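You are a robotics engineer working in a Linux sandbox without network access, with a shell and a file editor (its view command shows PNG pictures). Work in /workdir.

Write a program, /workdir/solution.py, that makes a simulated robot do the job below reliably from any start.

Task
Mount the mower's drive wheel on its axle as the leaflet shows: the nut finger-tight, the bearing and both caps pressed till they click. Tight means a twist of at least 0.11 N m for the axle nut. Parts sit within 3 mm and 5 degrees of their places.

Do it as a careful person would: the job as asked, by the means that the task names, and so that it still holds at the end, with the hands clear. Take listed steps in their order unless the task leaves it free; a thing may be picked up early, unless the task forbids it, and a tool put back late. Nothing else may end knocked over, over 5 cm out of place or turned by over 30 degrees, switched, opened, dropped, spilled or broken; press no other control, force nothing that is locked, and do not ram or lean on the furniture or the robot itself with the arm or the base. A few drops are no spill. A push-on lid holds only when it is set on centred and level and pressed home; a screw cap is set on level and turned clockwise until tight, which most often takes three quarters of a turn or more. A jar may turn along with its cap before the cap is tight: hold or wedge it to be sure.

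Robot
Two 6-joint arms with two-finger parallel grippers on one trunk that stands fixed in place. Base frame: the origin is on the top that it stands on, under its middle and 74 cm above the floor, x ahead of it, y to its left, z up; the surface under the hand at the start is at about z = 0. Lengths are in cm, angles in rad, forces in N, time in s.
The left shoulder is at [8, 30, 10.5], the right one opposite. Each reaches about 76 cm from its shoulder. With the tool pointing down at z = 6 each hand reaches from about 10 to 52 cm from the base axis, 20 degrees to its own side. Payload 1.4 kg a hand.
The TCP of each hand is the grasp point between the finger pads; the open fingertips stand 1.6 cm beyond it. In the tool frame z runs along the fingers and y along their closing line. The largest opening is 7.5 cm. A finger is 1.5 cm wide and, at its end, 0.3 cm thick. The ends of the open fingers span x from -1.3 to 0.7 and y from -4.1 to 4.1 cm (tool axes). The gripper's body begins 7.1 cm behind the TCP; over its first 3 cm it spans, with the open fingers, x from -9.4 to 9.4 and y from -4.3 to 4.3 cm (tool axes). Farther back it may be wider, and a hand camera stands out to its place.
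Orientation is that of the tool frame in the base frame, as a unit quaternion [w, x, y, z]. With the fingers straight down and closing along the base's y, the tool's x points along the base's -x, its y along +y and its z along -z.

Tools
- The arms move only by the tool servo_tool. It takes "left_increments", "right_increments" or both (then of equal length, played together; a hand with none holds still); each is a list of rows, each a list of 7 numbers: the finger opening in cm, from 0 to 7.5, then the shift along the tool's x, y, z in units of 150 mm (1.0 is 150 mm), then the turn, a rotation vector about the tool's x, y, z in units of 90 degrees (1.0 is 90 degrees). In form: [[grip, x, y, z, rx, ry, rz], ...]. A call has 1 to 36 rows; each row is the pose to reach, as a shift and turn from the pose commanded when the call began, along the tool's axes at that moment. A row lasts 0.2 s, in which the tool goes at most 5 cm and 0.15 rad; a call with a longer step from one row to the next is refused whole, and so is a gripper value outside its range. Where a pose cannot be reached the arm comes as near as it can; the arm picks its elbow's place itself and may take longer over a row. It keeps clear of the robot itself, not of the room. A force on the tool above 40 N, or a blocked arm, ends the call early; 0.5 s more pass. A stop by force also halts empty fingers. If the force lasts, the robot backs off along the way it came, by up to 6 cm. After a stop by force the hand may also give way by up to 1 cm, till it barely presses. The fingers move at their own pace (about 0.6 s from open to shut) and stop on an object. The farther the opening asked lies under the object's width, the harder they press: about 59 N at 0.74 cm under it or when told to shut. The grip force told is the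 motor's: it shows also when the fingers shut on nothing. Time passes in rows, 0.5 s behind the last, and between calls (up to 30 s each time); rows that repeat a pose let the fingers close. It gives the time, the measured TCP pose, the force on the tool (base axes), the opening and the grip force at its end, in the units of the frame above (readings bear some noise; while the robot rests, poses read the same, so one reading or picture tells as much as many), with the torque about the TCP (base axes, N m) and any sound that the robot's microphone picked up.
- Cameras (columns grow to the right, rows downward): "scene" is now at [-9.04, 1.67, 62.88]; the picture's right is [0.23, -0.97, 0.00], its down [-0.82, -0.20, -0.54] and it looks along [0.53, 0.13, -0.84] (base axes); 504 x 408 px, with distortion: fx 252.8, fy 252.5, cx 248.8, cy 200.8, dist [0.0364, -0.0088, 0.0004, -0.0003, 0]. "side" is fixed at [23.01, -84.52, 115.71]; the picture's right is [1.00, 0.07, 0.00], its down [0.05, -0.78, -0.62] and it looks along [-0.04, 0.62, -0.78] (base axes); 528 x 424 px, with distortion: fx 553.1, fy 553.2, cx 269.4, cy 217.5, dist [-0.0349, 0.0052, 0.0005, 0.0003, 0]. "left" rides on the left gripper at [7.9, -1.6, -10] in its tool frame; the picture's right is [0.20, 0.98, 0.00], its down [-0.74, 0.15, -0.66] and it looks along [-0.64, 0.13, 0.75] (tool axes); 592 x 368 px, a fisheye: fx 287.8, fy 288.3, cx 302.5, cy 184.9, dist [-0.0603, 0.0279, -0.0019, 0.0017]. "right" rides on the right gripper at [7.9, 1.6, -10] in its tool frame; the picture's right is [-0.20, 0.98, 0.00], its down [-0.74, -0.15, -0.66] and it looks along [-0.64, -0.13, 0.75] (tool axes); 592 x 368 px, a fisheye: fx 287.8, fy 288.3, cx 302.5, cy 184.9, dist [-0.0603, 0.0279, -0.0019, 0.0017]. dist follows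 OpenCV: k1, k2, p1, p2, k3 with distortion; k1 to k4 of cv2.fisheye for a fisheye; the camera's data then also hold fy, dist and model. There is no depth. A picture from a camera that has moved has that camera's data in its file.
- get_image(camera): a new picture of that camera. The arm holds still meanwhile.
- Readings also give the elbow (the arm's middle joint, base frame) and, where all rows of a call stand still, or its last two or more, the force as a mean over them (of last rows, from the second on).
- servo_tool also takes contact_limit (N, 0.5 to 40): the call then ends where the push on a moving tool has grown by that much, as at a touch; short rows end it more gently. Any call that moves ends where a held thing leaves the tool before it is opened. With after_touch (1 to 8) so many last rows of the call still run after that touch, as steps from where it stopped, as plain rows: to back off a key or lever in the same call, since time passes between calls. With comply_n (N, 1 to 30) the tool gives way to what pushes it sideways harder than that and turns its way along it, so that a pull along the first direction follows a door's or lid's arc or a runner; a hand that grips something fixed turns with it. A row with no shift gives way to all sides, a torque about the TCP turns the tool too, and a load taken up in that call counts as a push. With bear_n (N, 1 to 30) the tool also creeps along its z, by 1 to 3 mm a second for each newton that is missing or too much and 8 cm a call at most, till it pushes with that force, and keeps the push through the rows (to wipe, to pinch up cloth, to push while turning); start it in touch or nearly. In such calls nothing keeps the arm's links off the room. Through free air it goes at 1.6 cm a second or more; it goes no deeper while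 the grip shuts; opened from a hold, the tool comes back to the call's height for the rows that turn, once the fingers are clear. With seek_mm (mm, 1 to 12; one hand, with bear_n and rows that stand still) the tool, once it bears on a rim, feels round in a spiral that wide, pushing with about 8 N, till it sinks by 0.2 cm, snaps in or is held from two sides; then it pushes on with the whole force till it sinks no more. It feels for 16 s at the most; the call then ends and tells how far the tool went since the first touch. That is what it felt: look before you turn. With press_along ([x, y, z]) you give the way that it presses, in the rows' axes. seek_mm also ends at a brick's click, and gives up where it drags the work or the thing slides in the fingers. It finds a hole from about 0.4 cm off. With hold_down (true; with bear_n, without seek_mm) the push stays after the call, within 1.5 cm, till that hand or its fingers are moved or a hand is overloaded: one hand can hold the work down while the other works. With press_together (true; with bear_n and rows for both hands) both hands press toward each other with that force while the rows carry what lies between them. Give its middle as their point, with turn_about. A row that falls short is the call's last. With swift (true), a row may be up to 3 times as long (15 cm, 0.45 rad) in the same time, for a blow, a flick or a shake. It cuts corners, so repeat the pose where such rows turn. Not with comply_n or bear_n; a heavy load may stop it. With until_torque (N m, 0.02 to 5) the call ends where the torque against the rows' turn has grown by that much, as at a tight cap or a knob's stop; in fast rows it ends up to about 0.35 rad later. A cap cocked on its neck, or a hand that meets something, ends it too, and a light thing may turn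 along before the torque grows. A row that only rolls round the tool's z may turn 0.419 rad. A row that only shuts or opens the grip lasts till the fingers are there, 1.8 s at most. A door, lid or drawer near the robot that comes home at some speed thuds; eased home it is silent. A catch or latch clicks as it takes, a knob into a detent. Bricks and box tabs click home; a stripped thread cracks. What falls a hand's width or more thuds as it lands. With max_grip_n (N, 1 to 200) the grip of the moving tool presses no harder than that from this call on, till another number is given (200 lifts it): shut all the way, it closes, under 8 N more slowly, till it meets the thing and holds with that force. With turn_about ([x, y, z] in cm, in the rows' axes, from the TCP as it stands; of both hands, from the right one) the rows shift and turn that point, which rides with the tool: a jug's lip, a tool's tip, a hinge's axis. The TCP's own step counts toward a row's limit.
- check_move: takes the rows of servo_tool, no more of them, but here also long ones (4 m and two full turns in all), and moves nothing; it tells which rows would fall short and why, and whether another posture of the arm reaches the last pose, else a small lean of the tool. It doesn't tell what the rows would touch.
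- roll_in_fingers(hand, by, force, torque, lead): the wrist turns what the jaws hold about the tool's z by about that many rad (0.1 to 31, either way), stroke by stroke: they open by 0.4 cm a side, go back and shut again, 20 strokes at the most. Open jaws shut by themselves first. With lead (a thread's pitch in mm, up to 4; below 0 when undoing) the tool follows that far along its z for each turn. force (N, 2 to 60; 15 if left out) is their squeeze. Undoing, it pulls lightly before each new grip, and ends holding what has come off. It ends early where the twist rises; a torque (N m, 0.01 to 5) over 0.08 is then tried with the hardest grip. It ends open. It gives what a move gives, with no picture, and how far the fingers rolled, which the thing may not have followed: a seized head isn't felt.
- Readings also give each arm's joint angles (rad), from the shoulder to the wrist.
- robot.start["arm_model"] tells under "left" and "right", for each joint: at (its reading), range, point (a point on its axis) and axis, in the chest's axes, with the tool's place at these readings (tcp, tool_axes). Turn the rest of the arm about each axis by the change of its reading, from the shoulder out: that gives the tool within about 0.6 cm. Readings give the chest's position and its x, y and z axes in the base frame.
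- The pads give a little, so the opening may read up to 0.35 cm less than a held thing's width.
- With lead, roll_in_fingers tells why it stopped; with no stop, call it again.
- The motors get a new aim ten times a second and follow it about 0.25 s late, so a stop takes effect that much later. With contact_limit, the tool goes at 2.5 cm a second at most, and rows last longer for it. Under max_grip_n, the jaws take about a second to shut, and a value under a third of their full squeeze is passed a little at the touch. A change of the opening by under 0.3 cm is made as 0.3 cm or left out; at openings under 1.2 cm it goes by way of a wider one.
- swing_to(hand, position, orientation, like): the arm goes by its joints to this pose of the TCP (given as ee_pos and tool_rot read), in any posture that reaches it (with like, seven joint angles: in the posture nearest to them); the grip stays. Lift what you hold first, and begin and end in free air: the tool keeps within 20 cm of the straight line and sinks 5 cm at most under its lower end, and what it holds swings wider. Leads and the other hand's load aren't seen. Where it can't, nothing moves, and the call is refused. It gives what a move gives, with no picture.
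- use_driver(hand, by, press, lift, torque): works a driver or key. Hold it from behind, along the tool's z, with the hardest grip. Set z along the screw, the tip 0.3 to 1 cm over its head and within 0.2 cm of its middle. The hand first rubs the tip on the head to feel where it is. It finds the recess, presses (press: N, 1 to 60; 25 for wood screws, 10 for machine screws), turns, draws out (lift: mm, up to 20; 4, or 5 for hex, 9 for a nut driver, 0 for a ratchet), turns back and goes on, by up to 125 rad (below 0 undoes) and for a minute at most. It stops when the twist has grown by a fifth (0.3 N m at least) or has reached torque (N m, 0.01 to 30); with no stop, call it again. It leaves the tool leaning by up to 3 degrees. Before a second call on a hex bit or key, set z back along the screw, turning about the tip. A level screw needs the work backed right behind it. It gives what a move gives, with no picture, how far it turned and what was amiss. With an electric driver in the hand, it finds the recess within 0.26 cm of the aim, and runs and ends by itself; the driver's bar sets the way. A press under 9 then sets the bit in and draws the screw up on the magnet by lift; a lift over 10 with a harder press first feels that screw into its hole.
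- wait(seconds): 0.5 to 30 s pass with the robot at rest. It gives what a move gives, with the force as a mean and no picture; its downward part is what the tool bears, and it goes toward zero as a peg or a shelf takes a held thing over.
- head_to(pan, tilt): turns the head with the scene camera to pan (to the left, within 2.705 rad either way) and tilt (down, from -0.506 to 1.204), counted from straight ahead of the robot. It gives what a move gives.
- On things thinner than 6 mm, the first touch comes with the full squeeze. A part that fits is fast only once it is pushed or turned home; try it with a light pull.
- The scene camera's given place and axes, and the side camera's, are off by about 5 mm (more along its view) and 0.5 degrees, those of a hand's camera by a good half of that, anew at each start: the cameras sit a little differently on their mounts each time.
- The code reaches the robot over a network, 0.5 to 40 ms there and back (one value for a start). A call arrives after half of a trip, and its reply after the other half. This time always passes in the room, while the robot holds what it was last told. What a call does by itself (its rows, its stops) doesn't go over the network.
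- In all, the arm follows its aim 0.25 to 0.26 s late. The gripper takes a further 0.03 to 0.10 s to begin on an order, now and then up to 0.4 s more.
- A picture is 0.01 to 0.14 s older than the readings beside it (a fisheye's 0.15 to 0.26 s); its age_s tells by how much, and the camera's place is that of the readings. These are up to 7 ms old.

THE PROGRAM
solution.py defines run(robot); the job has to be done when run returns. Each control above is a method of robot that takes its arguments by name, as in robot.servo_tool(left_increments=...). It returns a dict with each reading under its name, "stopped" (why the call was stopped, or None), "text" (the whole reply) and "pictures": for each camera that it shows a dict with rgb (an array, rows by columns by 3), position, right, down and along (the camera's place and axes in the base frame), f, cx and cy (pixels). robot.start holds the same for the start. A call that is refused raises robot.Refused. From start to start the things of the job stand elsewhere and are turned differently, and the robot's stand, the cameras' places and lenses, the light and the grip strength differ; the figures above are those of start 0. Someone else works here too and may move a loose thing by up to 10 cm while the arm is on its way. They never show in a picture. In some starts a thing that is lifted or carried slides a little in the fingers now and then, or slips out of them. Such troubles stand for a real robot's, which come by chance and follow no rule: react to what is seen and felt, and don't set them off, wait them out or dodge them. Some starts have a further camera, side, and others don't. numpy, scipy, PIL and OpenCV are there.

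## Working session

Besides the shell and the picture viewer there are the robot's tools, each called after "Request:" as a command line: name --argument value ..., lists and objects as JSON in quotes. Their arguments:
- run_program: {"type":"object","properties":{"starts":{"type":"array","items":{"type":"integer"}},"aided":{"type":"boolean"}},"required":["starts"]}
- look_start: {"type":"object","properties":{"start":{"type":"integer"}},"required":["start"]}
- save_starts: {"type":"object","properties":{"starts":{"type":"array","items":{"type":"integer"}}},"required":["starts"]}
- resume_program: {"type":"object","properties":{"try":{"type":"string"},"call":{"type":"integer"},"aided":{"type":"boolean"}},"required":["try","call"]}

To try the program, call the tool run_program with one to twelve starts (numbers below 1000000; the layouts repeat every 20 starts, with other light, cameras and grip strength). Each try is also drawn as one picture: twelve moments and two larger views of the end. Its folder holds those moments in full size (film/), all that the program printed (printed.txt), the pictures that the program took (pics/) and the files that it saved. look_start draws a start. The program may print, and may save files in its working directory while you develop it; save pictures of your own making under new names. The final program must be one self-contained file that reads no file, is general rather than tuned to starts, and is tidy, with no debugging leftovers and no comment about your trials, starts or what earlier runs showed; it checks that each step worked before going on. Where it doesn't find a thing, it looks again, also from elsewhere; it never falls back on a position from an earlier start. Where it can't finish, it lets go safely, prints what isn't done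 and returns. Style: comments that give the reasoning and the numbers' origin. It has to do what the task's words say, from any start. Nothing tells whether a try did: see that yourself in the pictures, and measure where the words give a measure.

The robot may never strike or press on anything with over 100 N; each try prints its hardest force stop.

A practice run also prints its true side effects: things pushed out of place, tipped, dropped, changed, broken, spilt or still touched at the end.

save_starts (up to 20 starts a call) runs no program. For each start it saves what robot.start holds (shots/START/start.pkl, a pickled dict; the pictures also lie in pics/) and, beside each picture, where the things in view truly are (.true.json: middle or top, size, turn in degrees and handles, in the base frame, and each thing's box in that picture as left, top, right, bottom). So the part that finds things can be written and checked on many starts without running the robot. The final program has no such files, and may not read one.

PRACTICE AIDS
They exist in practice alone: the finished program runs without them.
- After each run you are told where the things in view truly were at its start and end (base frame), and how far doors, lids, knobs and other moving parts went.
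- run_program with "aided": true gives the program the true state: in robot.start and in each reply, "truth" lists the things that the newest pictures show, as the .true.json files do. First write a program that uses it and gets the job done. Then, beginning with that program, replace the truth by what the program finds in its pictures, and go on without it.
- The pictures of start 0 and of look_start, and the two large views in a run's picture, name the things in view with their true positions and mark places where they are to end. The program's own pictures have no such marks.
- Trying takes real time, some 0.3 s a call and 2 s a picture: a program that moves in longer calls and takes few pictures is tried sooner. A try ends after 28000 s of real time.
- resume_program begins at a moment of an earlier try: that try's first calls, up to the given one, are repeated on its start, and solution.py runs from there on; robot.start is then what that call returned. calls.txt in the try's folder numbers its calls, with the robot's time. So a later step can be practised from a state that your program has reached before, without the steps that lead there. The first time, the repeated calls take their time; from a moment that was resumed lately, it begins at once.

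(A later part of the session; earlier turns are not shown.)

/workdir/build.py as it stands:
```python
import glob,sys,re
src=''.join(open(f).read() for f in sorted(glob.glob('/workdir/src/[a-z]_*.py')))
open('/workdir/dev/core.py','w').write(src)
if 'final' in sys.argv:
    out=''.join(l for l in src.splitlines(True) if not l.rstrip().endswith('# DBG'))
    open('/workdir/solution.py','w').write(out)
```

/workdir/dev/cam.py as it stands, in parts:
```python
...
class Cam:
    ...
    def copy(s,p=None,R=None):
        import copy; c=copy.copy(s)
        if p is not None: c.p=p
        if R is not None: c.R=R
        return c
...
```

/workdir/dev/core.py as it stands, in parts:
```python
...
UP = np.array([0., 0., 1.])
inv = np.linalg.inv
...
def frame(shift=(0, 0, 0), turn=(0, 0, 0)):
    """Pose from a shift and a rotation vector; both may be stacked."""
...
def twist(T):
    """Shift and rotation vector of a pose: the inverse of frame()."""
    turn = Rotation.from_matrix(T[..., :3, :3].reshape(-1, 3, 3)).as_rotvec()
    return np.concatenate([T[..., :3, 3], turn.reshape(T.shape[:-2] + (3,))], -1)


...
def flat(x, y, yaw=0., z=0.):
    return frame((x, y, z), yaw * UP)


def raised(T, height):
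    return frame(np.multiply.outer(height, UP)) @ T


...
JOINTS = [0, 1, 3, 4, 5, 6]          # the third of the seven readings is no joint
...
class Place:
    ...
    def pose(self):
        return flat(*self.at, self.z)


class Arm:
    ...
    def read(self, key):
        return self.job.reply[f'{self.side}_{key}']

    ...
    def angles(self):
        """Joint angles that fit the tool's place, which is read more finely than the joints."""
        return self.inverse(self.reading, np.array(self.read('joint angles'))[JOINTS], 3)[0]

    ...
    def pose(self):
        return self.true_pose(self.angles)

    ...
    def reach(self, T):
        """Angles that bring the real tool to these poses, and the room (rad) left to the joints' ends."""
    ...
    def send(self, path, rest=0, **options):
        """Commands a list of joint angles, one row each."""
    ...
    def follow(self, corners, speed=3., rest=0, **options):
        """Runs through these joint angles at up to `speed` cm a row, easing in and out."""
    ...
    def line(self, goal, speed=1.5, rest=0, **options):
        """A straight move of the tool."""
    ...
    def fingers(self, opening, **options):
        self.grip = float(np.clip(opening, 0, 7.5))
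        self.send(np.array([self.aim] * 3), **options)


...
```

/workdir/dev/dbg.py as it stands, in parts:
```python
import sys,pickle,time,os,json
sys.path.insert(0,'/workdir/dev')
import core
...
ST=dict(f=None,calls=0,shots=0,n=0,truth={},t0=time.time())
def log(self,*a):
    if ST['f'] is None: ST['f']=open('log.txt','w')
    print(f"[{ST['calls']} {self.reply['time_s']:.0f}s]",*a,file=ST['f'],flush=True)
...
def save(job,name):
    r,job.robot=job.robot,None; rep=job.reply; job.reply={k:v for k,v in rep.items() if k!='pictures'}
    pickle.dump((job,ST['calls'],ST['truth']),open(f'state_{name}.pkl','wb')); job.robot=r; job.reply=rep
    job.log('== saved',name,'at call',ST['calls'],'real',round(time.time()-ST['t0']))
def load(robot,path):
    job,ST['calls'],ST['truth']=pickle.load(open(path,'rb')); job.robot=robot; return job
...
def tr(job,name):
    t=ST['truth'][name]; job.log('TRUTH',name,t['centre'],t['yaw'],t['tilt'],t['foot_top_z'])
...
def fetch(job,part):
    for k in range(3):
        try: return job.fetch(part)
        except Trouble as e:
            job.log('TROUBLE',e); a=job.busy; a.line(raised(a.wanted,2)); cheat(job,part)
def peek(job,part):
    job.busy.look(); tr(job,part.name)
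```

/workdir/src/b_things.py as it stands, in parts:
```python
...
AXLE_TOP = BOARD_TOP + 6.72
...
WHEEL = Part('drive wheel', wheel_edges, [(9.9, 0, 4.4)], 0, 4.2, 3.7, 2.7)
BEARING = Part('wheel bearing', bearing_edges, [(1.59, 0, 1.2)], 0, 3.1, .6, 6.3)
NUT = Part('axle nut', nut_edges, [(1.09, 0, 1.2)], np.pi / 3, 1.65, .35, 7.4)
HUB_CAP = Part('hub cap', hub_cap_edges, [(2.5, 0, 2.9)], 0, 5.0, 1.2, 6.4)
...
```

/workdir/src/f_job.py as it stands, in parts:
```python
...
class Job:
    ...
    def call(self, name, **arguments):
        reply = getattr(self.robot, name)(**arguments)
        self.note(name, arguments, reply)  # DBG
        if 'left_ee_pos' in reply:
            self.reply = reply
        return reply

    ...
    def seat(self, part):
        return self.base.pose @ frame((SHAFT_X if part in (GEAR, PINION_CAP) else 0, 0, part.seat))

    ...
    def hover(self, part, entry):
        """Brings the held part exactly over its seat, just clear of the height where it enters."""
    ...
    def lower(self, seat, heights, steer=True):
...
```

```bash
cd /workdir; grep -v calibrate $(ls -d runs/* | tail -1)/log.txt | cut -c1-170 | tail -62
```

```text
[219 292s]   load moved [-0.13  0.06 -0.    0.41  0.18 -0.  ] opening 3.08
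[219 292s]   fit 4 pic 4 held wheel bearing: share 0.88 seen 0.88 [  27.68  -22.43    0.      0.23   -0.51 -172.19]
[221 294s]   load moved [ 0.02  0.01  0.    0.23 -0.48 -0.  ] opening 3.08
[221 294s]   fit 5 pic 5 held wheel bearing: share 0.92 seen 0.88 [  27.37  -22.44    2.55   -1.87   -1.28 -172.05]
[221 294s]   travel right 37 [[27.7, -22.4, 5.1], [12.0, 2.9, 5.1], [12.0, 2.9, 5.1]]
[224 301s]   settled 1 [-0.09  0.01 -0.08 -0.01 -0.17 -0.13] lag [ 1.2 10.6 -0.5 -0.8 -0.9 -3.2]
[225 303s]   put down at [12.07  3.18  0.    0.    0.   -1.75]
[227 306s]   travel right 86 [[10.9, -3.5, 8.0], [11.2, -49.3, 15.0], [11.2, -49.3, 15.0]]
[229 314s] fetch wheel bearing [ 4.7  5.6  7.3  9.7 12.5 15.9]
[229 314s]   travel left 75 [[11.2, 49.3, 15.0], [10.6, 9.5, 12.0], [12.1, 3.2, 5.7]]
[232 321s]   fit 6 pic 6 wheel bearing: share 0.95 seen 1.00 [  12.38    2.72    0.27   -0.1     0.17 -100.14]
[234 324s]   settled 1 [ 0.02  0.04 -0.    0.06  0.03  0.11] lag [ 0.   5.9  3.4 -1.1  1.  -1.5]
[235 324s]   fit 7 pic 7 wheel bearing: share 0.97 seen 1.00 [ 12.43   2.66   0.15   0.11   0.2  -99.99]
[236 325s]   settled 0 [-0.    0.06 -0.04  0.12 -0.01  0.13] lag [ 0.   5.9  3.4 -1.1  1.  -1.5]
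[238 328s]   settled 1 [ 0.03  0.01  0.01  0.12 -0.01 -0.03] lag [ 0.1  7.   6.7 -3.5 -0.5 -3.2]
[240 329s]   load moved [ 0.03  0.    0.04 -0.02 -0.21  0.  ] opening 3.01
[240 329s]   fit 8 pic 8 held wheel bearing: share 0.99 seen 0.87 [  12.47    2.59    0.06   -0.38   -0.14 -100.5 ]
[242 331s]   load moved [-0.02 -0.02  0.03 -0.01  0.31 -0.  ] opening 3.01
[242 331s]   fit 9 pic 9 held wheel bearing: share 0.94 seen 0.87 [  12.45    2.77    2.58    0.1     0.5  -100.37]
[242 331s] TRUTH wheel bearing [11.8, 3.2, 3.1] -100.0 0 [2.5, 3.7]
[242 331s] == saved bearing_held at call 242 real 171
[242 331s]   travel left 39 [[12.2, 3.7, 8.0], [29.7, 17.1, 15.5], [31.8, 16.0, 12.0]]
[246 338s]   settled 2 [ 0.06 -0.04  0.02 -0.07  0.25 -0.32] lag [-5.2  5.1  7.8 -6.9 -1.  -9.5]
[247 338s]   load moved [-0.02 -0.02  0.02 -0.42  0.33  0.  ] opening 3.01
[247 338s]   fit 10 pic 10 held wheel bearing: share 0.89 seen 0.86 [ 31.84  15.95   9.56  -0.28   0.26 -59.81]
[247 338s]   seat moved [ 0.09  0.02 -0.21  0.07  0.11 -0.  ]
[247 338s]   fit 11 pic 10 seat: share 0.92 seen 0.75 [31.9  15.98  2.49  0.07  0.11  0.52]
[251 343s]   settled 3 [-0.06  0.   -0.11 -0.07 -0.29  0.05] lag [-1.9 -3.9 -7.1  6.9  2.9  2.1]
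[252 343s]   load moved [-0.01 -0.01  0.01 -0.18  0.15 -0.  ] opening 3.01
[252 343s]   fit 12 pic 11 held wheel bearing: share 0.90 seen 0.87 [ 31.87  15.98   8.73  -0.23   0.71 -59.42]
[252 343s]   seat moved [ 0.11  0.03 -0.18  0.13  0.04 -0.  ]
[252 343s]   fit 13 pic 11 seat: share 0.94 seen 0.73 [31.92 15.99  2.52  0.13  0.04  0.52]
[252 343s] TRUTH wheel bearing [31.6, 16.0, 9.2] -59.0 0 [8.6, 9.8]
[252 343s] == saved bearing_hover at call 252 real 179
[253 344s]   lower 2.47 at [ 0.13  0.05  2.55 -0.09 -0.07 -0.07] F [2.3, -0.9, -0.2]
[254 345s]   lower 2.22 at [-0.09 -0.07  2.19 -0.24  0.42 -0.06] F [3.1, -1.5, 0.2]
[255 346s]   lower 1.82 at [ 0.07 -0.03  2.02 -0.08  0.1  -0.07] F [2.6, -0.9, 1.0]
[256 348s]   lower 1.42 at [ 0.03  0.02  1.74 -0.09 -0.07  0.04] F [1.6, -1.0, 0.7]
[257 349s]   lower 1.02 at [ 0.01 -0.01  1.26 -0.    0.01 -0.07] F [2.5, -0.8, 0.7]
[258 349s] TRUTH wheel bearing [31.6, 16.0, 7.8] -59.0 1 [7.2, 8.5]
[259 350s]   lower 0.70 at [-0.06 -0.05  1.06 -0.08  0.09  0.04] F [2.2, -0.8, 0.6]
[260 351s]   lower 0.40 at [-0.02 -0.07  1.02 -0.01  0.01  0.04] F [2.6, -0.8, 2.5]
[261 352s]   lower 0.10 at [-0.07 -0.07  0.71 -0.01  0.01  0.04] F [3.4, -2.1, 4.0]
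[262 353s]   lower -0.20 at [-0.08 -0.06  0.71  0.07 -0.24  0.14] F [4.1, -3.1, 6.2]
[263 353s] TRUTH wheel bearing [31.5, 16.0, 7.3] -59.0 1 [6.7, 7.9]
[266 356s] TRUTH wheel bearing [31.5, 16.0, 6.8] -59.0 0 [6.2, 7.4]
[266 356s] == saved bearing_in at call 266 real 191
[269 360s]   settled 1 [ 0.04 -0.01  0.01  0.08  0.04  0.02] lag [ 0.7  9.4  0.9 -2.2 -4.3 -1. ]
[271 362s] press 1.6 [ 0.01 -0.02 -1.59 -0.08 -0.04  0.09] [0.8, -0.2, 1.7] None
[272 362s] press 1.2 [-0.05 -0.03 -1.31  0.01 -0.18  0.1 ] [0.1, 0.2, 1.1] None
[273 363s] press 0.8 [-0.05  0.01 -0.88 -0.1  -0.15 -0.01] [0.9, 0.1, 1.6] None
[274 364s] press 0.4 [-0.08  0.   -0.55 -0.02 -0.29 -0.01] [-0.2, 0.1, 1.2] None
[275 365s] press 0 [-0.06  0.03 -0.26 -0.02 -0.29 -0.01] [0.3, -0.3, 0.7] None
[276 366s] press -0.4 [-0.06  0.02 -0.21 -0.07 -0.52 -0.01] [3.2, -1.4, 6.8] None
[277 367s] press -0.8 [-0.06 -0.02 -0.19 -0.1  -0.63 -0.  ] [3.0, -2.0, 9.3] None
[278 368s] press -1.2 [-0.04 -0.04 -0.18 -0.04 -0.88  0.  ] [3.1, -1.7, 11.3] None
[279 369s] press -1.6 [-0.07 -0.06 -0.18 -0.17 -0.96  0.11] [3.3, -1.3, 13.7] None
[280 369s]    call servo_tool {} stopped: None {'heard': 'snap'}
[280 370s] press -2 [-0.05 -0.05 -0.07 -0.01 -1.24  0.12] [2.8, -2.6, 16.0] snap
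[281 370s] TRUTH wheel bearing [31.5, 16.0, 6.7] -59.0 0 [6.1, 7.3]
[283 372s] TRUTH wheel bearing [31.5, 16.0, 6.7] -59.0 0 [6.1, 7.3]
[283 372s] == saved bearing_on at call 283 real 202
```

```bash
cd /workdir && sed -i "s/0, 3.1, .6, 6.3)/0, 3.1, .6, 6.1)/; s/1.65, .35, 7.4)/1.65, .35, 7.3)/" src/b_things.py && python3 build.py && cat > solution.py <<'EOF'
import sys
sys.path.insert(0,'/workdir/dev')
from dbg import *
def run(robot):
    job=load(robot,'/workdir/runs/016_start3/state_bearing_on.pkl'); L,R=job.arms
    job.mounted[BEARING]=job.seat(BEARING)
    fetch(job,NUT); tr(job,NUT.name)
    job.save('nut_held')
    job.gseat=seat=job.hover(NUT,AXLE_TOP); e=AXLE_TOP-NUT.seat; tr(job,NUT.name)
    job.save('nut_hover')
    job.lower(seat,e+np.array([.25,0,-.3,-.6,-.9,-1.2])); peek(job,NUT)
    job.save('nut_set')
    for k in range(3):
        r=job.call('roll_in_fingers',hand='left',by=2*np.pi,force=15,lead=1.5,torque=.15)
        job.log(r['text'][:700].replace('\n',' | '))
        job.log('pose',np.round(twist(inv(seat)@L.pose@L.hold)*[1,1,1,57.3,57.3,57.3],2),L.read('force'),L.read('torque'),L.read('opening'))
        peek(job,NUT)
EOF
```

```text
(no output)
```

Request:
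resume_program --try "016_start3" --call 283 --aided true

```text
start 3: the program ran to its end; ended at 652 s after 60 calls; force stops 0; side effects: wh bearing is still touched; picture: runs/017_start3/film.png
truly, at the start (base frame, cm): dust shield middle [35.9, -6.4, 0.8], turned 139.0 degrees; pinion gear middle [20.0, -0.7, 0.7], turned 26.0 degrees; drive wheel middle [37.2, 36.6, 2.2], turned 100.0 degrees; pinion cap middle [25.2, 10.6, 0.5], turned 125.0 degrees; wheel bearing middle [27.0, -22.4, 0.6], turned -172.0 degrees; axle nut middle [26.3, -36.9, 0.6], turned 123.0 degrees; hub cap middle [37.4, -27.9, 1.5], turned 105.0 degrees; carburetor middle [40.7, -49.5, 2.6], turned -102.0 degrees; insulator block middle [30.7, -49.3, 0.7], turned -82.0 degrees; hank of rope middle [69.0, -33.0, 4.4], turned -84.0 degrees; wheel leaflet middle [64.4, 10.0, 13.3], turned -95.0 degrees; carburetor gasket middle [37.0, -60.0, 1.5], turned -90.0 degrees; spacer plate middle [43.5, -60.0, 1.6], turned -90.0 degrees; gasket stand middle [37.0, -60.0, 0.7], turned -90.0 degrees; port gasket middle [30.5, -60.0, 1.5], turned -90.0 degrees; paint can middle [66.0, 64.0, 7.9], turned -70.0 degrees
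truly, at the end (base frame, cm): drive wheel middle [31.5, 16.0, 4.9], turned 65.0 degrees; wheel bearing middle [31.5, 16.0, 6.7], turned -60.0 degrees; axle nut middle [31.5, 16.0, 8.8], turned -161.0 degrees; hub cap middle [37.4, -27.9, 1.5], turned 105.0 degrees; insulator block middle [30.7, -49.3, 0.7], turned -82.0 degrees; port gasket middle [30.5, -60.0, 1.5], turned -90.0 degrees; carburetor gasket middle [37.0, -60.0, 1.5], turned -90.0 degrees; gasket stand middle [37.0, -60.0, 0.7], turned -90.0 degrees; wheel leaflet middle [64.4, 10.0, 13.3], turned -95.0 degrees; carburetor middle [40.7, -49.5, 2.6], turned -102.0 degrees; spacer plate middle [43.5, -60.0, 1.6], turned -90.0 degrees
```

```bash
cd /workdir; grep -v calibrate $(ls -d runs/* | tail -1)/log.txt | cut -c1-900 | tail -42
```

```text
[311 428s]   fit 6 pic 6 axle nut: share 0.98 seen 1.00 [ 12.22   2.92   0.36  -0.02  -0.04 -59.8 ]
[315 432s]   settled 3 [ 0.01  0.01 -0.12 -0.11 -0.02  0.04] lag [-4.2  5.9 -4.9  0.8 -0.1  1.3]
[317 434s]   settled 1 [-0.   -0.03 -0.06 -0.03  0.22  0.11] lag [-2.9  8.2  2.1  0.   1.1  1. ]
[319 436s]   load moved [ 0.02 -0.03  0.02  0.1   0.03  0.7 ] opening 1.61
[319 436s]   fit 7 pic 7 held axle nut: share 0.79 seen 0.60 [ 12.23   2.73   0.    -0.04   0.02 -59.85]
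[321 438s]   load moved [-0.02 -0.    0.    0.32  0.26  0.23] opening 1.61
[321 438s]   fit 8 pic 8 held axle nut: share 0.69 seen 0.60 [ 12.16   3.02   2.52   0.91   0.61 -59.69]
[321 438s] TRUTH axle nut [11.5, 3.4, 3.1] -121.0 1 [2.5, 3.7]
[321 438s] == saved nut_held at call 321 real 119
[321 438s]   travel left 39 [[12.0, 3.7, 8.0], [29.7, 17.1, 15.5], [31.8, 16.0, 11.8]]
[324 444s]   settled 1 [-0.02 -0.09 -0.04 -0.09  0.19 -0.37] lag [ 1.8  0.7 11.7 -6.8  0.7  5.4]
[325 444s]   load moved [-0.02  0.05  0.01 -0.06  0.06 -0.73] opening 1.61
[325 444s]   fit 9 pic 9 held axle nut: share 0.33 seen 0.62 [31.82 16.03  9.47 -0.19  0.04 -0.45]
[325 444s]   seat moved [ 0.1  -0.03 -0.21  0.02  0.11 -0.  ]
[325 444s]   fit 10 pic 9 seat: share 0.95 seen 0.65 [31.91 15.93  2.49  0.02  0.11  0.52]
[329 449s]   settled 3 [ 0.03  0.03  0.03 -0.02 -0.14  0.1 ] lag [ -0.5  10.6 -12.9   7.6   3.3   0.9]
[330 449s]   load moved [-0.03  0.    0.05  0.11  0.32 -0.44] opening 1.61
[330 449s]   fit 11 pic 10 held axle nut: share 0.48 seen 0.60 [31.89 15.84  8.9   0.07  0.6   0.31]
[330 449s]   seat moved [ 0.06 -0.03 -0.19  0.01  0.03 -0.  ]
[330 449s]   fit 12 pic 10 seat: share 0.93 seen 0.64 [31.87 15.93  2.51  0.01  0.03  0.52]
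[330 449s] TRUTH axle nut [31.7, 15.9, 9.4] -60.0 0 [8.7, 10.0]
[330 449s] == saved nut_hover at call 330 real 129
[331 450s]   lower 1.47 at [ 0.18 -0.18  1.52 -0.18  0.15 -0.35] F [3.4, -3.0, 3.1]
[332 450s]   lower 1.22 at [ 0.21 -0.1   1.52 -0.49 -0.49 -0.26] F [3.1, -1.5, 3.8]
[333 451s]   lower 0.92 at [ 0.21 -0.09  1.51 -0.65 -1.04 -0.27] F [2.5, -2.3, 6.2]
[334 452s]   lower 0.62 at [ 0.2  -0.13  1.51 -1.03 -1.53 -0.28] F [3.3, -1.5, 8.5]
[335 453s]   lower 0.32 at [ 0.17 -0.1   1.52 -1.24 -1.83 -0.18] F [1.3, -1.4, 7.3]
[336 454s]   lower 0.02 at [ 0.18 -0.1   1.51 -1.34 -2.16 -0.19] F [3.4, -1.1, 10.9]
[337 454s] TRUTH axle nut [31.8, 15.8, 9.1] -60.0 3 [8.5, 9.8]
[337 454s] == saved nut_set at call 337 real 135
[338 454s]    call roll_in_fingers {'hand': 'left', 'by': 6.283185307179586, 'force': 15, 'lead': 1.5, 'torque': 0.15} stopped: None {'fingers rolled': 1.78, 'strokes': 4}
[338 515s] time_s: 515.4 | left_ee_pos: [32.16, 15.9, 8.83] | left_tool_rot: [-0.007, 0.952, 0.305, 0.006] | left_force: [0.9, -1.0, 0.8] | left_mean force: [0.61, -1.09, 0.68] | left_torque: [-0.08, -0.02, 0.02] | left_opening: 7.49 | left_gripper_force: 0.1 | left_joint angles: [0.648, 0.049, 0.0, 1.925, 1.173, 1.59, -1.874] | left_elbow: [8.6, 28.01, 36.9] | right_ee_pos: [10.93, -49.36, 15.21] | right_tool_rot: [0.005, 0.628, 0.778, 0.002] | right_force: [0.2, -0.2, 0.1] | right_mean force: [0.19, -0.57, -0.16] | right_torque: [-0.03, -0.01, -0.04] | right_opening: 2.8 | right_gripper_force: 0.2 | right_joint angles: [-1.335, -0.108, 0.0, 1.819, 1.426, 1.56, 0.023] | right_elbow: [5.8, -29.2, 36.69] | chest position: [-0.01, -0.01, 10.
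[338 515s] pose [   0.17    0.26   -0.1     1.16   -1.07 -110.27] [0.9, -1.0, 0.8] [-0.08, -0.02, 0.02] 7.49
[339 515s] TRUTH axle nut [31.5, 16.0, 8.8] -161.0 0 [8.2, 9.4]
[340 515s]    call roll_in_fingers {'hand': 'left', 'by': 6.283185307179586, 'force': 15, 'lead': 1.5, 'torque': 0.15} stopped: None {'fingers rolled': 0.052, 'strokes': 3}
[340 581s] time_s: 580.8 | left_ee_pos: [32.3, 15.03, 7.37] | left_tool_rot: [0.002, 0.977, 0.212, 0.008] | left_force: [-1.0, -1.4, 0.8] | left_mean force: [0.49, -0.73, 1.29] | left_torque: [-0.04, 0.03, 0.0] | left_opening: 7.49 | left_gripper_force: 0.1 | left_joint angles: [0.653, 0.038, 0.0, 1.997, 1.094, 1.583, -2.061] | left_elbow: [8.39, 28.21, 36.9] | right_ee_pos: [10.91, -49.34, 15.24] | right_tool_rot: [0.005, 0.628, 0.778, 0.002] | right_force: [-0.4, -0.9, 0.7] | right_mean force: [0.27, -0.49, -0.16] | right_torque: [0.02, 0.0, 0.01] | right_opening: 2.8 | right_gripper_force: 0.1 | right_joint angles: [-1.335, -0.11, 0.0, 1.819, 1.426, 1.56, 0.023] | right_elbow: [5.8, -29.09, 36.7] | chest position: [-0.01, -0.01, 10.5] | c
[340 581s] pose [   0.42   -0.61   -1.54    1.28   -2.57 -121.32] [-1.0, -1.4, 0.8] [-0.04, 0.03, 0.0] 7.49
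[341 581s] TRUTH axle nut [31.5, 16.0, 8.8] -161.0 0 [8.2, 9.4]
[342 581s]    call roll_in_fingers {'hand': 'left', 'by': 6.283185307179586, 'force': 15, 'lead': 1.5, 'torque': 0.15} stopped: the grip shut on nothing {'fingers rolled': 0.035, 'strokes': 2}
[342 652s] time_s: 651.6 | left_ee_pos: [31.92, 15.59, 8.84] | left_tool_rot: [-0.014, 0.977, 0.215, 0.005] | left_force: [-0.5, 1.3, 1.7] | left_mean force: [-1.32, 1.12, 0.55] | left_torque: [0.01, -0.05, 0.01] | left_opening: 3.04 | left_gripper_force: 16.4 | left_joint angles: [0.654, 0.03, 0.0, 1.944, 1.183, 1.599, -2.054] | left_elbow: [8.19, 28.3, 36.9] | right_ee_pos: [10.91, -49.32, 15.26] | right_tool_rot: [0.006, 0.628, 0.778, 0.002] | right_force: [-0.7, -0.7, 0.0] | right_mean force: [-0.04, -0.22, -0.2] | right_torque: [0.0, 0.01, -0.02] | right_opening: 2.8 | right_gripper_force: 0.0 | right_joint angles: [-1.335, -0.112, 0.0, 1.819, 1.426, 1.56, 0.023] | right_elbow: [5.8, -29.09, 36.7] | chest position: [-0.01, -0.01, 10.5
[342 652s] pose [  -0.02   -0.     -0.07    1.49   -0.31 -120.96] [-0.5, 1.3, 1.7] [0.01, -0.05, 0.01] 3.04
[343 652s] TRUTH axle nut [31.5, 16.0, 8.8] -161.0 0 [8.2, 9.4]
```

```bash
cd /workdir && tail -8 runs/017_start3/calls.txt | cut -c1-400; ls runs/017_start3/fits runs/017_start3/film; python3 dev/mont.py -h | head -20
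```

```text
336 454.1 s servo_tool
337 454.1 s get_image
338 515.4 s roll_in_fingers
339 515.4 s get_image
340 580.8 s roll_in_fingers
341 580.8 s get_image
342 651.6 s roll_in_fingers
343 651.6 s get_image
runs/017_start3/film:
00_272s.png
01_287s.png
02_303s.png
03_337s.png
04_356s.png
05_378s.png
06_400s.png
07_423s.png
08_446s.png
09_581s.png
10_652s.png
11_652s.png

runs/017_start3/fits:
001.pkl
001_axle_nut.png
002.pkl
002_axle_nut.png
003.pkl
003_held_axle_nut.png
004.pkl
004_held_axle_nut.png
005.pkl
005_axle_nut.png
006.pkl
006_axle_nut.png
007.pkl
007_held_axle_nut.png
008.pkl
008_held_axle_nut.png
009.pkl
009_held_axle_nut.png
010.pkl
010_seat.png
011.pkl
011_held_axle_nut.png
012.pkl
012_seat.png
usage: mont.py [-h] [-o O] [-c C] [-s S] [-r] [-g G] [--crop CROP] f [f ...]

positional arguments:
  f

options:
  -h, --help   show this help message and exit
  -o O
  -c C
  -s S
  -r
  -g G
  --crop CROP
```

View /workdir/runs/017_start3/film.png

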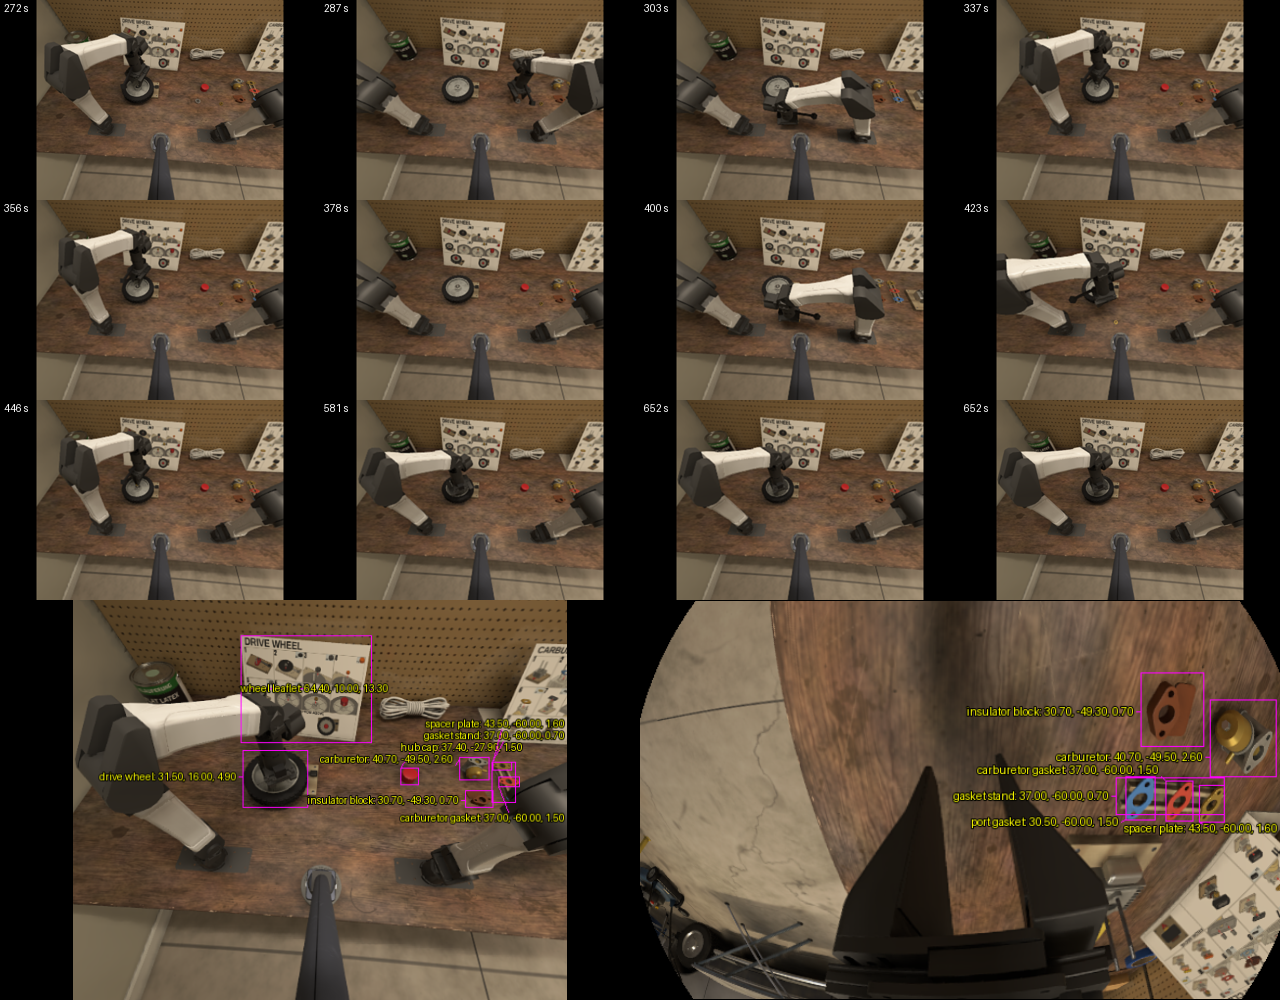

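```bash
cd /workdir/runs/017_start3 && ls pics/*.png | tail -6; python3 ../../dev/mont.py -o /tmp/a.png -c 3 -s 2.2 -r -g 1.3 --crop 200,70,400,250 $(ls pics/*left.png | tail -6); python3 ../../dev/mont.py -o /tmp/b.png -c 4 -s .7 fits/00[5789]*.png fits/01[01]*.png
```

```text
pics/368_left.png
pics/374_left.png
pics/381_left.png
pics/384_left.png
pics/387_left.png
pics/390_left.png
```

View /tmp/a.png

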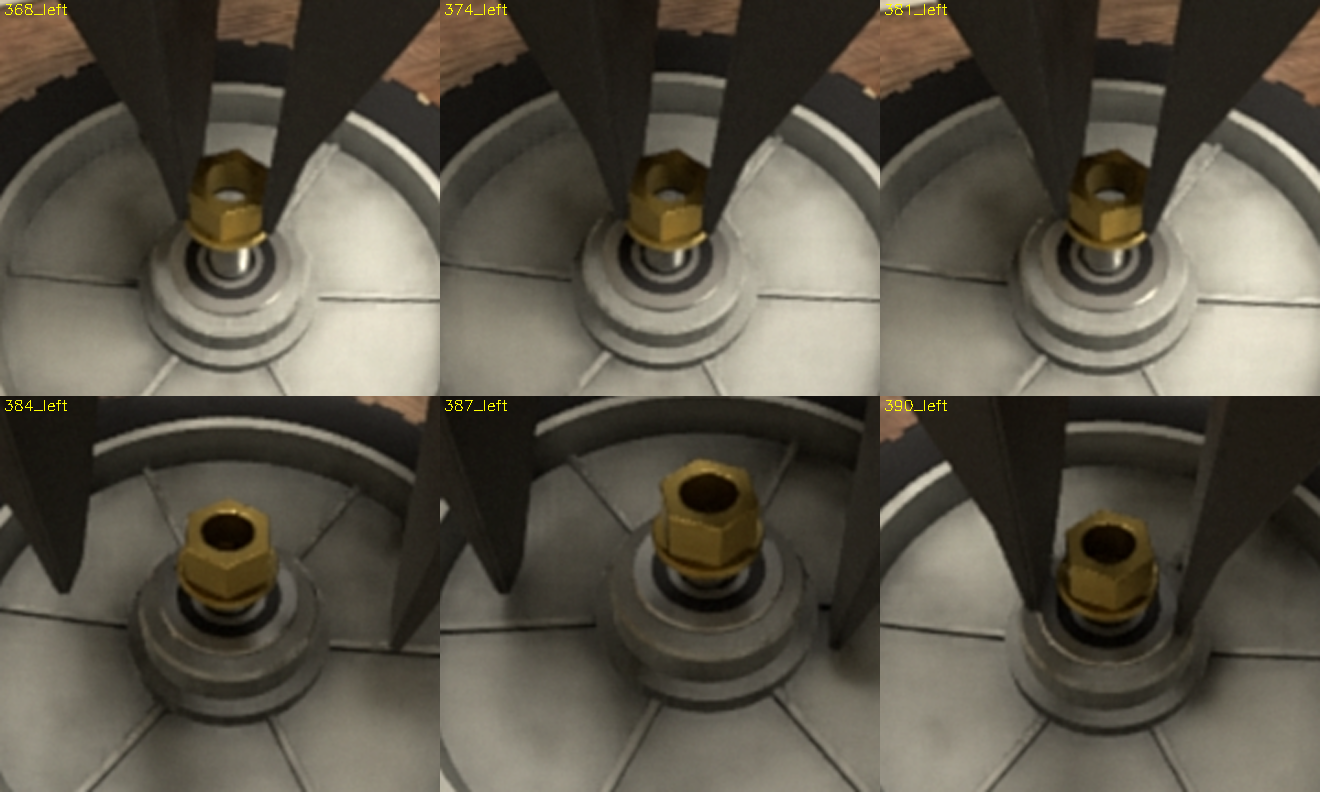

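View /tmp/b.png

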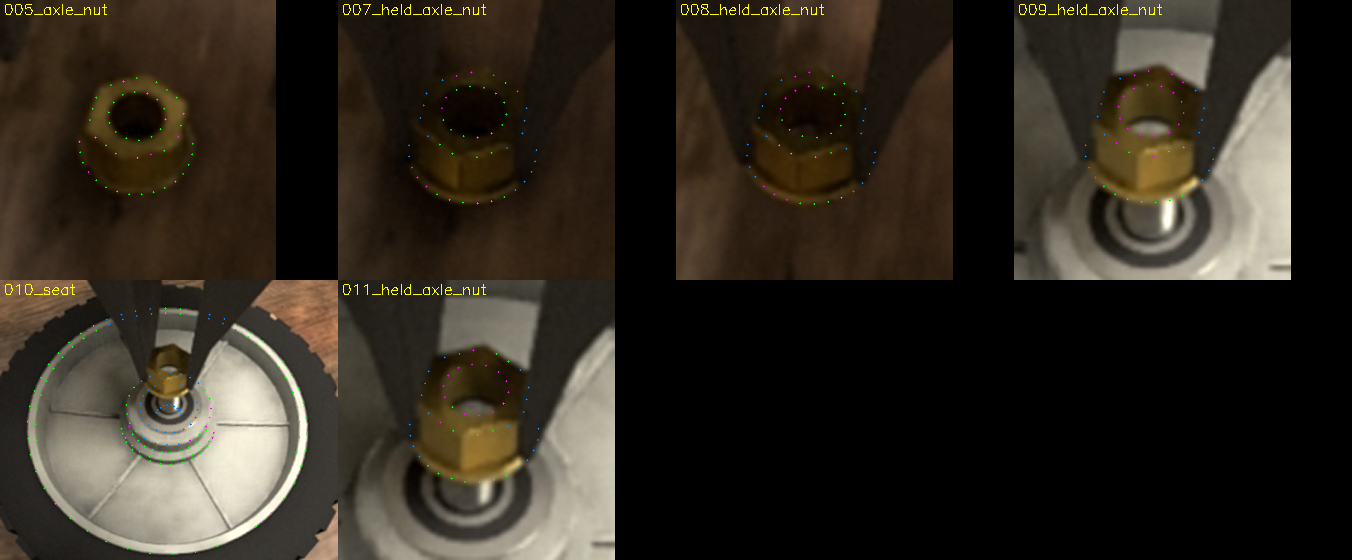

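```bash
cd /workdir && cat > solution.py <<'EOF'
import sys
sys.path.insert(0,'/workdir/dev')
from dbg import *
def run(robot):
    job=load(robot,'/workdir/runs/017_start3/state_nut_hover.pkl'); L,R=job.arms
    job.log(L.range)
    seat=job.gseat; e=AXLE_TOP-NUT.seat
    L.line(raised(L.wanted,2),rest=1)
    q0=L.aim.copy(); rng=np.random.default_rng(0); D=[]
    x=np.zeros(6); v=np.ones(6)
    for k in range(60):
        v=np.where(rng.random(6)<.15,-v,v); v=np.where(np.abs(x)>.022,-np.sign(x),v)
        x=x+v*rng.uniform(.001,.007,6)
        L.send(np.array([q0+x]),rest=1); D.append(np.r_[L.aim,L.angles,np.array(L.read('joint angles'))[JOINTS]])
    np.save('steps.npy',D)
    job.lower(frame((.25,.2,0))@seat,e+np.array([1.8,1.4,1.0,.6,.3,0,-.3])); peek(job,NUT)
    r=job.call('servo_tool',left_increments=[[0]*7]*3,bear_n=6,seek_mm=5)
    job.log(r['text'][r['text'].find('head pan'):].replace('\n',' | '))
    job.log('pose',np.round(twist(inv(seat)@L.pose@L.hold)*[1,1,1,57.3,57.3,57.3],2),L.read('force'),L.read('torque'),L.read('opening'))
    peek(job,NUT)
    job.save('nut_sought')
EOF
```

```text
(no output)
```

Request:
resume_program --try "017_start3" --call 330 --aided true

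```text
start 3: the program ran to its end; ended at 530 s after 71 calls; force stops 0; side effects: wh nut is still touched; picture: runs/018_start3/film.png
truly, at the start (base frame, cm): dust shield middle [35.9, -6.4, 0.8], turned 139.0 degrees; pinion gear middle [20.0, -0.7, 0.7], turned 26.0 degrees; drive wheel middle [37.2, 36.6, 2.2], turned 100.0 degrees; pinion cap middle [25.2, 10.6, 0.5], turned 125.0 degrees; wheel bearing middle [27.0, -22.4, 0.6], turned -172.0 degrees; axle nut middle [26.3, -36.9, 0.6], turned 123.0 degrees; hub cap middle [37.4, -27.9, 1.5], turned 105.0 degrees; carburetor middle [40.7, -49.5, 2.6], turned -102.0 degrees; insulator block middle [30.7, -49.3, 0.7], turned -82.0 degrees; hank of rope middle [69.0, -33.0, 4.4], turned -84.0 degrees; wheel leaflet middle [64.4, 10.0, 13.3], turned -95.0 degrees; carburetor gasket middle [37.0, -60.0, 1.5], turned -90.0 degrees; spacer plate middle [43.5, -60.0, 1.6], turned -90.0 degrees; gasket stand middle [37.0, -60.0, 0.7], turned -90.0 degrees; port gasket middle [30.5, -60.0, 1.5], turned -90.0 degrees; paint can middle [66.0, 64.0, 7.9], turned -70.0 degrees
truly, at the end (base frame, cm): drive wheel middle [31.5, 16.0, 4.9], turned 66.0 degrees; wheel bearing middle [31.5, 16.0, 6.7], turned -59.0 degrees; axle nut middle [31.9, 16.0, 9.1], turned -60.0 degrees; hub cap middle [37.4, -27.9, 1.5], turned 105.0 degrees; insulator block middle [30.7, -49.3, 0.7], turned -82.0 degrees; port gasket middle [30.5, -60.0, 1.5], turned -90.0 degrees; carburetor gasket middle [37.0, -60.0, 1.5], turned -90.0 degrees; gasket stand middle [37.0, -60.0, 0.7], turned -90.0 degrees; wheel leaflet middle [64.4, 10.0, 13.3], turned -95.0 degrees; carburetor middle [40.7, -49.5, 2.6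], turned -102.0 degrees; spacer plate middle [43.5, -60.0, 1.6], turned -90.0 degrees
```

```bash
cd /workdir; d=$(ls -d runs/* | tail -1); grep -v calibrate $d/log.txt | cut -c1-600 | tail -22; python3 - <<EOF
import numpy as np, cv2
D=np.load('$d/steps.npy'); im=np.full((600,1200,3),255,np.uint8)
for j in range(6):
    c=(D[:,j]-D[:,j].mean())*1e3; a=(D[:,6+j]-D[:,j].mean())*1e3
    ox,oy=200+400*(j%3),150+300*(j//3)
    cv2.line(im,(ox-140,oy+140),(ox+140,oy-140),(200,200,200))
    P=np.c_[ox+c*5,oy-a*5].round().astype(np.int32)
    cv2.polylines(im,[P],False,(255,0,0),1)
    for p in P: cv2.circle(im,tuple(p.tolist()),2,(0,0,255),-1)
    cv2.putText(im,f'j{j} 5px/mrad',(ox-180,oy-130),0,.5,(0,0,0))
cv2.imwrite('/tmp/a.png',im)
EOF
```

```text
[330 449s] [[-2.583  3.019]
 [-1.536  2.059]
 [ 0.035  3.054]
 [-1.536  1.536]
 [ 0.035  3.107]
 [-2.059  2.059]]
[392 506s]   lower 3.02 at [ 0.13 -0.12  2.68  0.41  0.57  0.03] F [2.5, -1.9, 0.5]
[393 507s]   lower 2.62 at [-0.08 -0.03  2.3   0.45  0.68  0.03] F [2.2, -2.8, 0.2]
[394 509s]   lower 2.22 at [ 0.06 -0.08  2.06  0.24  0.38  0.03] F [1.8, -0.8, 1.0]
[395 510s]   lower 1.82 at [ 0.02 -0.03  1.79  0.24  0.38  0.03] F [2.1, -1.5, 0.8]
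[396 511s]   lower 1.52 at [ 0.06 -0.06  1.54  0.24  0.38  0.03] F [1.9, -1.9, 1.1]
[397 512s]   lower 1.22 at [ 0.06 -0.06  1.53  0.21  0.27  0.02] F [3.4, -2.8, 4.3]
[398 513s]   lower 0.92 at [ 0.07 -0.06  1.52  0.11 -0.06  0.13] F [4.2, -3.2, 6.3]
[399 513s] TRUTH axle nut [31.9, 16.0, 9.1] -60.0 1 [8.5, 9.7]
[400 513s]    call servo_tool {'bear_n': 6, 'seek_mm': 5} stopped: None {'the left tool went since the first touch': [-0.02, -0.09, 0.01]}
[400 530s] head pan, tilt: [0.063, 1.04]
[400 530s] pose [ 0.2  -0.14  1.5   1.73 -1.08 -0.09] [2.9, 1.0, 8.7] [0.03, 0.05, -0.04] 1.61
[401 530s] TRUTH axle nut [31.9, 16.0, 9.1] -60.0 2 [8.5, 9.8]
[401 530s] == saved nut_sought at call 401 real 124
```

View /tmp/a.png

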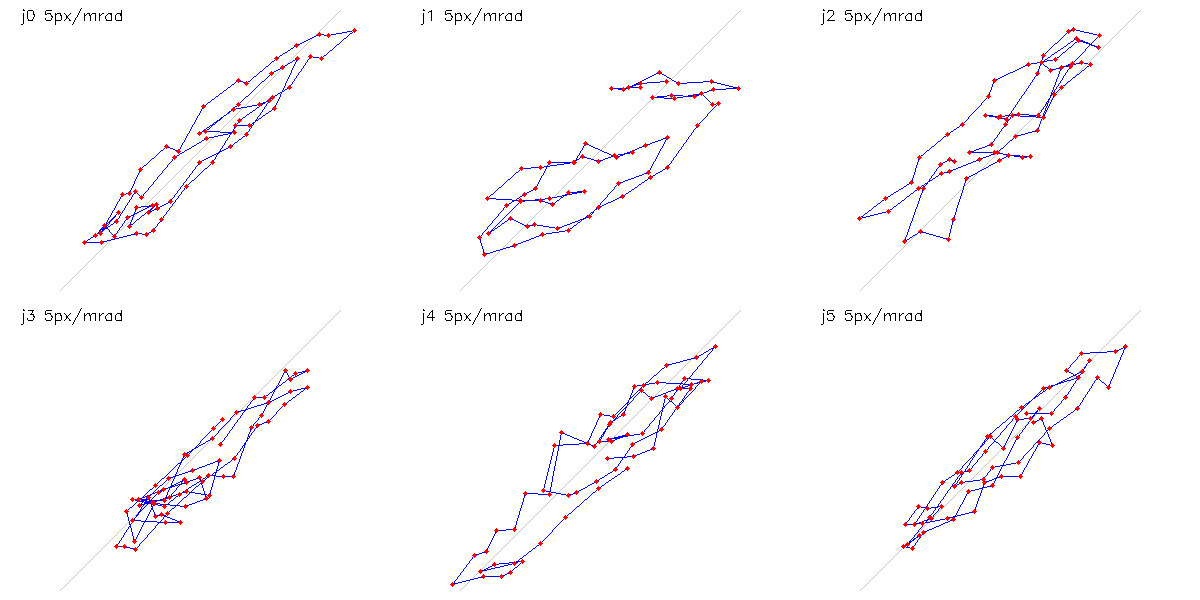

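```bash
cd /workdir && cat > solution.py <<'EOF'
import sys
sys.path.insert(0,'/workdir/dev')
from dbg import *
def run(robot):
    job=load(robot,'/workdir/runs/017_start3/state_nut_hover.pkl'); L,R=job.arms
    seat=frame((-.1,.04,.45))@job.gseat; e=AXLE_TOP-NUT.seat
    seat=frame((0,0,-.15))@seat
    # turn the wrist back first
    L.line(raised(L.wanted,1.5),rest=1)
    job.log('j5',L.angles[5])
    turn=np.pi/2-L.angles[5]; seat=seat@flat(0,0,turn)
    L.line(raised(seat,e+2)@inv(L.hold),rest=1); job.log('j5',L.angles[5])
    job.lower(seat,e+np.array([1.6,1.2,.8,.5,.25,0,-.3,-.6,-.9])); peek(job,NUT)
    job.save('nut_set')
    z=.9
    def st(tag): job.log(tag,np.round(twist(inv(seat)@L.pose@L.hold)*[1,1,1,57.3,57.3,57.3],2),L.read('force'),L.read('torque'),L.read('opening'),'j5 lag',np.round((L.aim-L.angles)[5]*1e3),job.reply.get('heard'))
    def arc_(a,b,z,**o):
        q,room=L.reach(raised(seat,z)@frame(turn=np.outer(np.linspace(a,b,13)[1:],-UP))@inv(L.hold))
        L.send(q+L.lag,rest=2,**o)
    for k in range(16):
        try: arc_(0,np.pi,z-.25,until_torque=.25)
        except Trouble as t:
            st('stopped'); peek(job,NUT); job.save('nut_stop'); return
        st('turned'); peek(job,NUT)
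        z=ST['truth'][NUT.name]['centre'][2]-.6-7.3
        L.fingers(3.); 
        arc_(np.pi,0,z+.1); st('back')
        L.fingers(0,max_grip_n=25); st('shut')
EOF
```

```text
(no output)
```

Request:
resume_program --try "017_start3" --call 330 --aided true

```text
start 3: the program crashed; ended at 464 s after 13 calls; force stops 0; side effects: wh nut is still touched; picture: runs/019_start3/film.png
truly, at the start (base frame, cm): dust shield middle [35.9, -6.4, 0.8], turned 139.0 degrees; pinion gear middle [20.0, -0.7, 0.7], turned 26.0 degrees; drive wheel middle [37.2, 36.6, 2.2], turned 100.0 degrees; pinion cap middle [25.2, 10.6, 0.5], turned 125.0 degrees; wheel bearing middle [27.0, -22.4, 0.6], turned -172.0 degrees; axle nut middle [26.3, -36.9, 0.6], turned 123.0 degrees; hub cap middle [37.4, -27.9, 1.5], turned 105.0 degrees; carburetor middle [40.7, -49.5, 2.6], turned -102.0 degrees; insulator block middle [30.7, -49.3, 0.7], turned -82.0 degrees; hank of rope middle [69.0, -33.0, 4.4], turned -84.0 degrees; wheel leaflet middle [64.4, 10.0, 13.3], turned -95.0 degrees; carburetor gasket middle [37.0, -60.0, 1.5], turned -90.0 degrees; spacer plate middle [43.5, -60.0, 1.6], turned -90.0 degrees; gasket stand middle [37.0, -60.0, 0.7], turned -90.0 degrees; port gasket middle [30.5, -60.0, 1.5], turned -90.0 degrees; paint can middle [66.0, 64.0, 7.9], turned -70.0 degrees
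truly, at the end (base frame, cm): drive wheel middle [31.5, 16.0, 4.9], turned 66.0 degrees; wheel bearing middle [31.5, 16.0, 6.7], turned -59.0 degrees; axle nut middle [31.5, 16.0, 8.9], turned 36.0 degrees; hub cap middle [37.4, -27.9, 1.5], turned 105.0 degrees; insulator block middle [30.7, -49.3, 0.7], turned -82.0 degrees; port gasket middle [30.5, -60.0, 1.5], turned -90.0 degrees; carburetor gasket middle [37.0, -60.0, 1.5], turned -90.0 degrees; gasket stand middle [37.0, -60.0, 0.7], turned -90.0 degrees; wheel leaflet middle [64.4, 10.0, 13.3], turned -95.0 degrees; carburetor middle [40.7, -49.5, 2.6], turned -102.0 degrees; spacer plate middle [43.5, -60.0, 1.6], turned -90.0 degrees
Traceback (most recent call last):
  File "solution.py", line 21, in run
    try: arc_(0,np.pi,z-.25,until_torque=.25)
         ~~~~^^^^^^^^^^^^^^^^^^^^^^^^^^^^^^^^
  File "solution.py", line 19, in arc_
    L.send(q+L.lag,rest=2,**o)
    ~~~~~~^^^^^^^^^^^^^^^^^^^^
  File "/workdir/dev/core.py", line 553, in send
    reply = self.job.call('servo_tool', **{self.side + '_increments': rows.tolist()}, **options)
  File "/workdir/dev/core.py", line 719, in call
    reply = getattr(self.robot, name)(**arguments)
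Refused: row 1 steps farther than a row can; nothing moved
```

```bash
cd /workdir; d=$(ls -d runs/* | tail -1); grep -v "calibrate\|stopped: None {}" $d/log.txt | cut -c1-260 | tail -82
```

```text
[331 450s] j5 -0.09085843021839579
[332 453s] j5 1.4348910891669828
[333 455s]   lower 2.82 at [-0.13 -0.06  2.69  0.56 -0.19 -0.29] F [2.5, -1.0, 0.6]
[334 456s]   lower 2.42 at [-0.07 -0.06  2.28  0.41 -0.13 -0.29] F [3.1, -1.8, 0.4]
[335 458s]   lower 2.02 at [ 0.03 -0.13  1.95  0.35 -0.03 -0.04] F [2.0, -1.3, 1.4]
[336 459s]   lower 1.72 at [-0.05 -0.03  1.68  0.36 -0.03 -0.14] F [3.2, -1.5, 1.4]
[337 460s]   lower 1.47 at [ 0.03  0.03  1.41  0.56 -0.19 -0.13] F [2.8, -0.7, 1.1]
[338 461s]   lower 1.22 at [ 0.04 -0.02  1.21  0.4  -0.13 -0.03] F [3.0, -2.2, 1.1]
[339 462s]   lower 0.92 at [-0.06 -0.11  0.99  0.05  0.08 -0.05] F [1.7, -0.5, 0.9]
[340 463s]   lower 0.62 at [-0.07 -0.08  0.96 -0.26  0.18 -0.15] F [0.5, 1.0, 0.4]
[341 464s]   lower 0.32 at [-0.04 -0.12  0.97 -0.31  0.29 -0.06] F [2.4, 0.0, 4.4]
[342 464s] TRUTH axle nut [31.5, 16.0, 8.9] 36.0 0 [8.3, 9.5]
[342 464s] == saved nut_set at call 342 real 16
```

```bash
cd /workdir && cat > solution.py <<'EOF'
import sys
sys.path.insert(0,'/workdir/dev')
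from dbg import *
def run(robot):
    job=load(robot,'/workdir/runs/019_start3/state_nut_set.pkl'); L,R=job.arms
    seat=frame((-.1,.04,.3))@job.gseat@flat(0,0,np.pi/2+.0909)
    z=1.
    def st(tag): job.log(tag,np.round(twist(inv(seat)@L.pose@L.hold)*[1,1,1,57.3,57.3,57.3],2),L.read('force'),L.read('torque'),L.read('opening'),'j5 lag',np.round((L.aim-L.angles)[5]*1e3),job.reply.get('heard'))
    def arc_(a,b,z,**o):
        q,room=L.reach(raised(seat,z)@frame(turn=np.outer(np.linspace(a,b,13),-UP))@inv(L.hold))
        L.follow(q,rest=2,**o)
    S=2*np.pi/3
    for k in range(26):
        try: arc_(0,S,z-.3,until_torque=.25)
        except Trouble as t:
            st('stopped'); peek(job,NUT); job.save('nut_stop'); return
        st('turned')
        if k%3==2:
            peek(job,NUT)
            z=ST['truth'][NUT.name]['centre'][2]-.6-7.3
        L.fingers(3.); 
        arc_(S,0,z); st('back')
        L.fingers(0,max_grip_n=25); st('shut')
EOF
```

```text
(no output)
```

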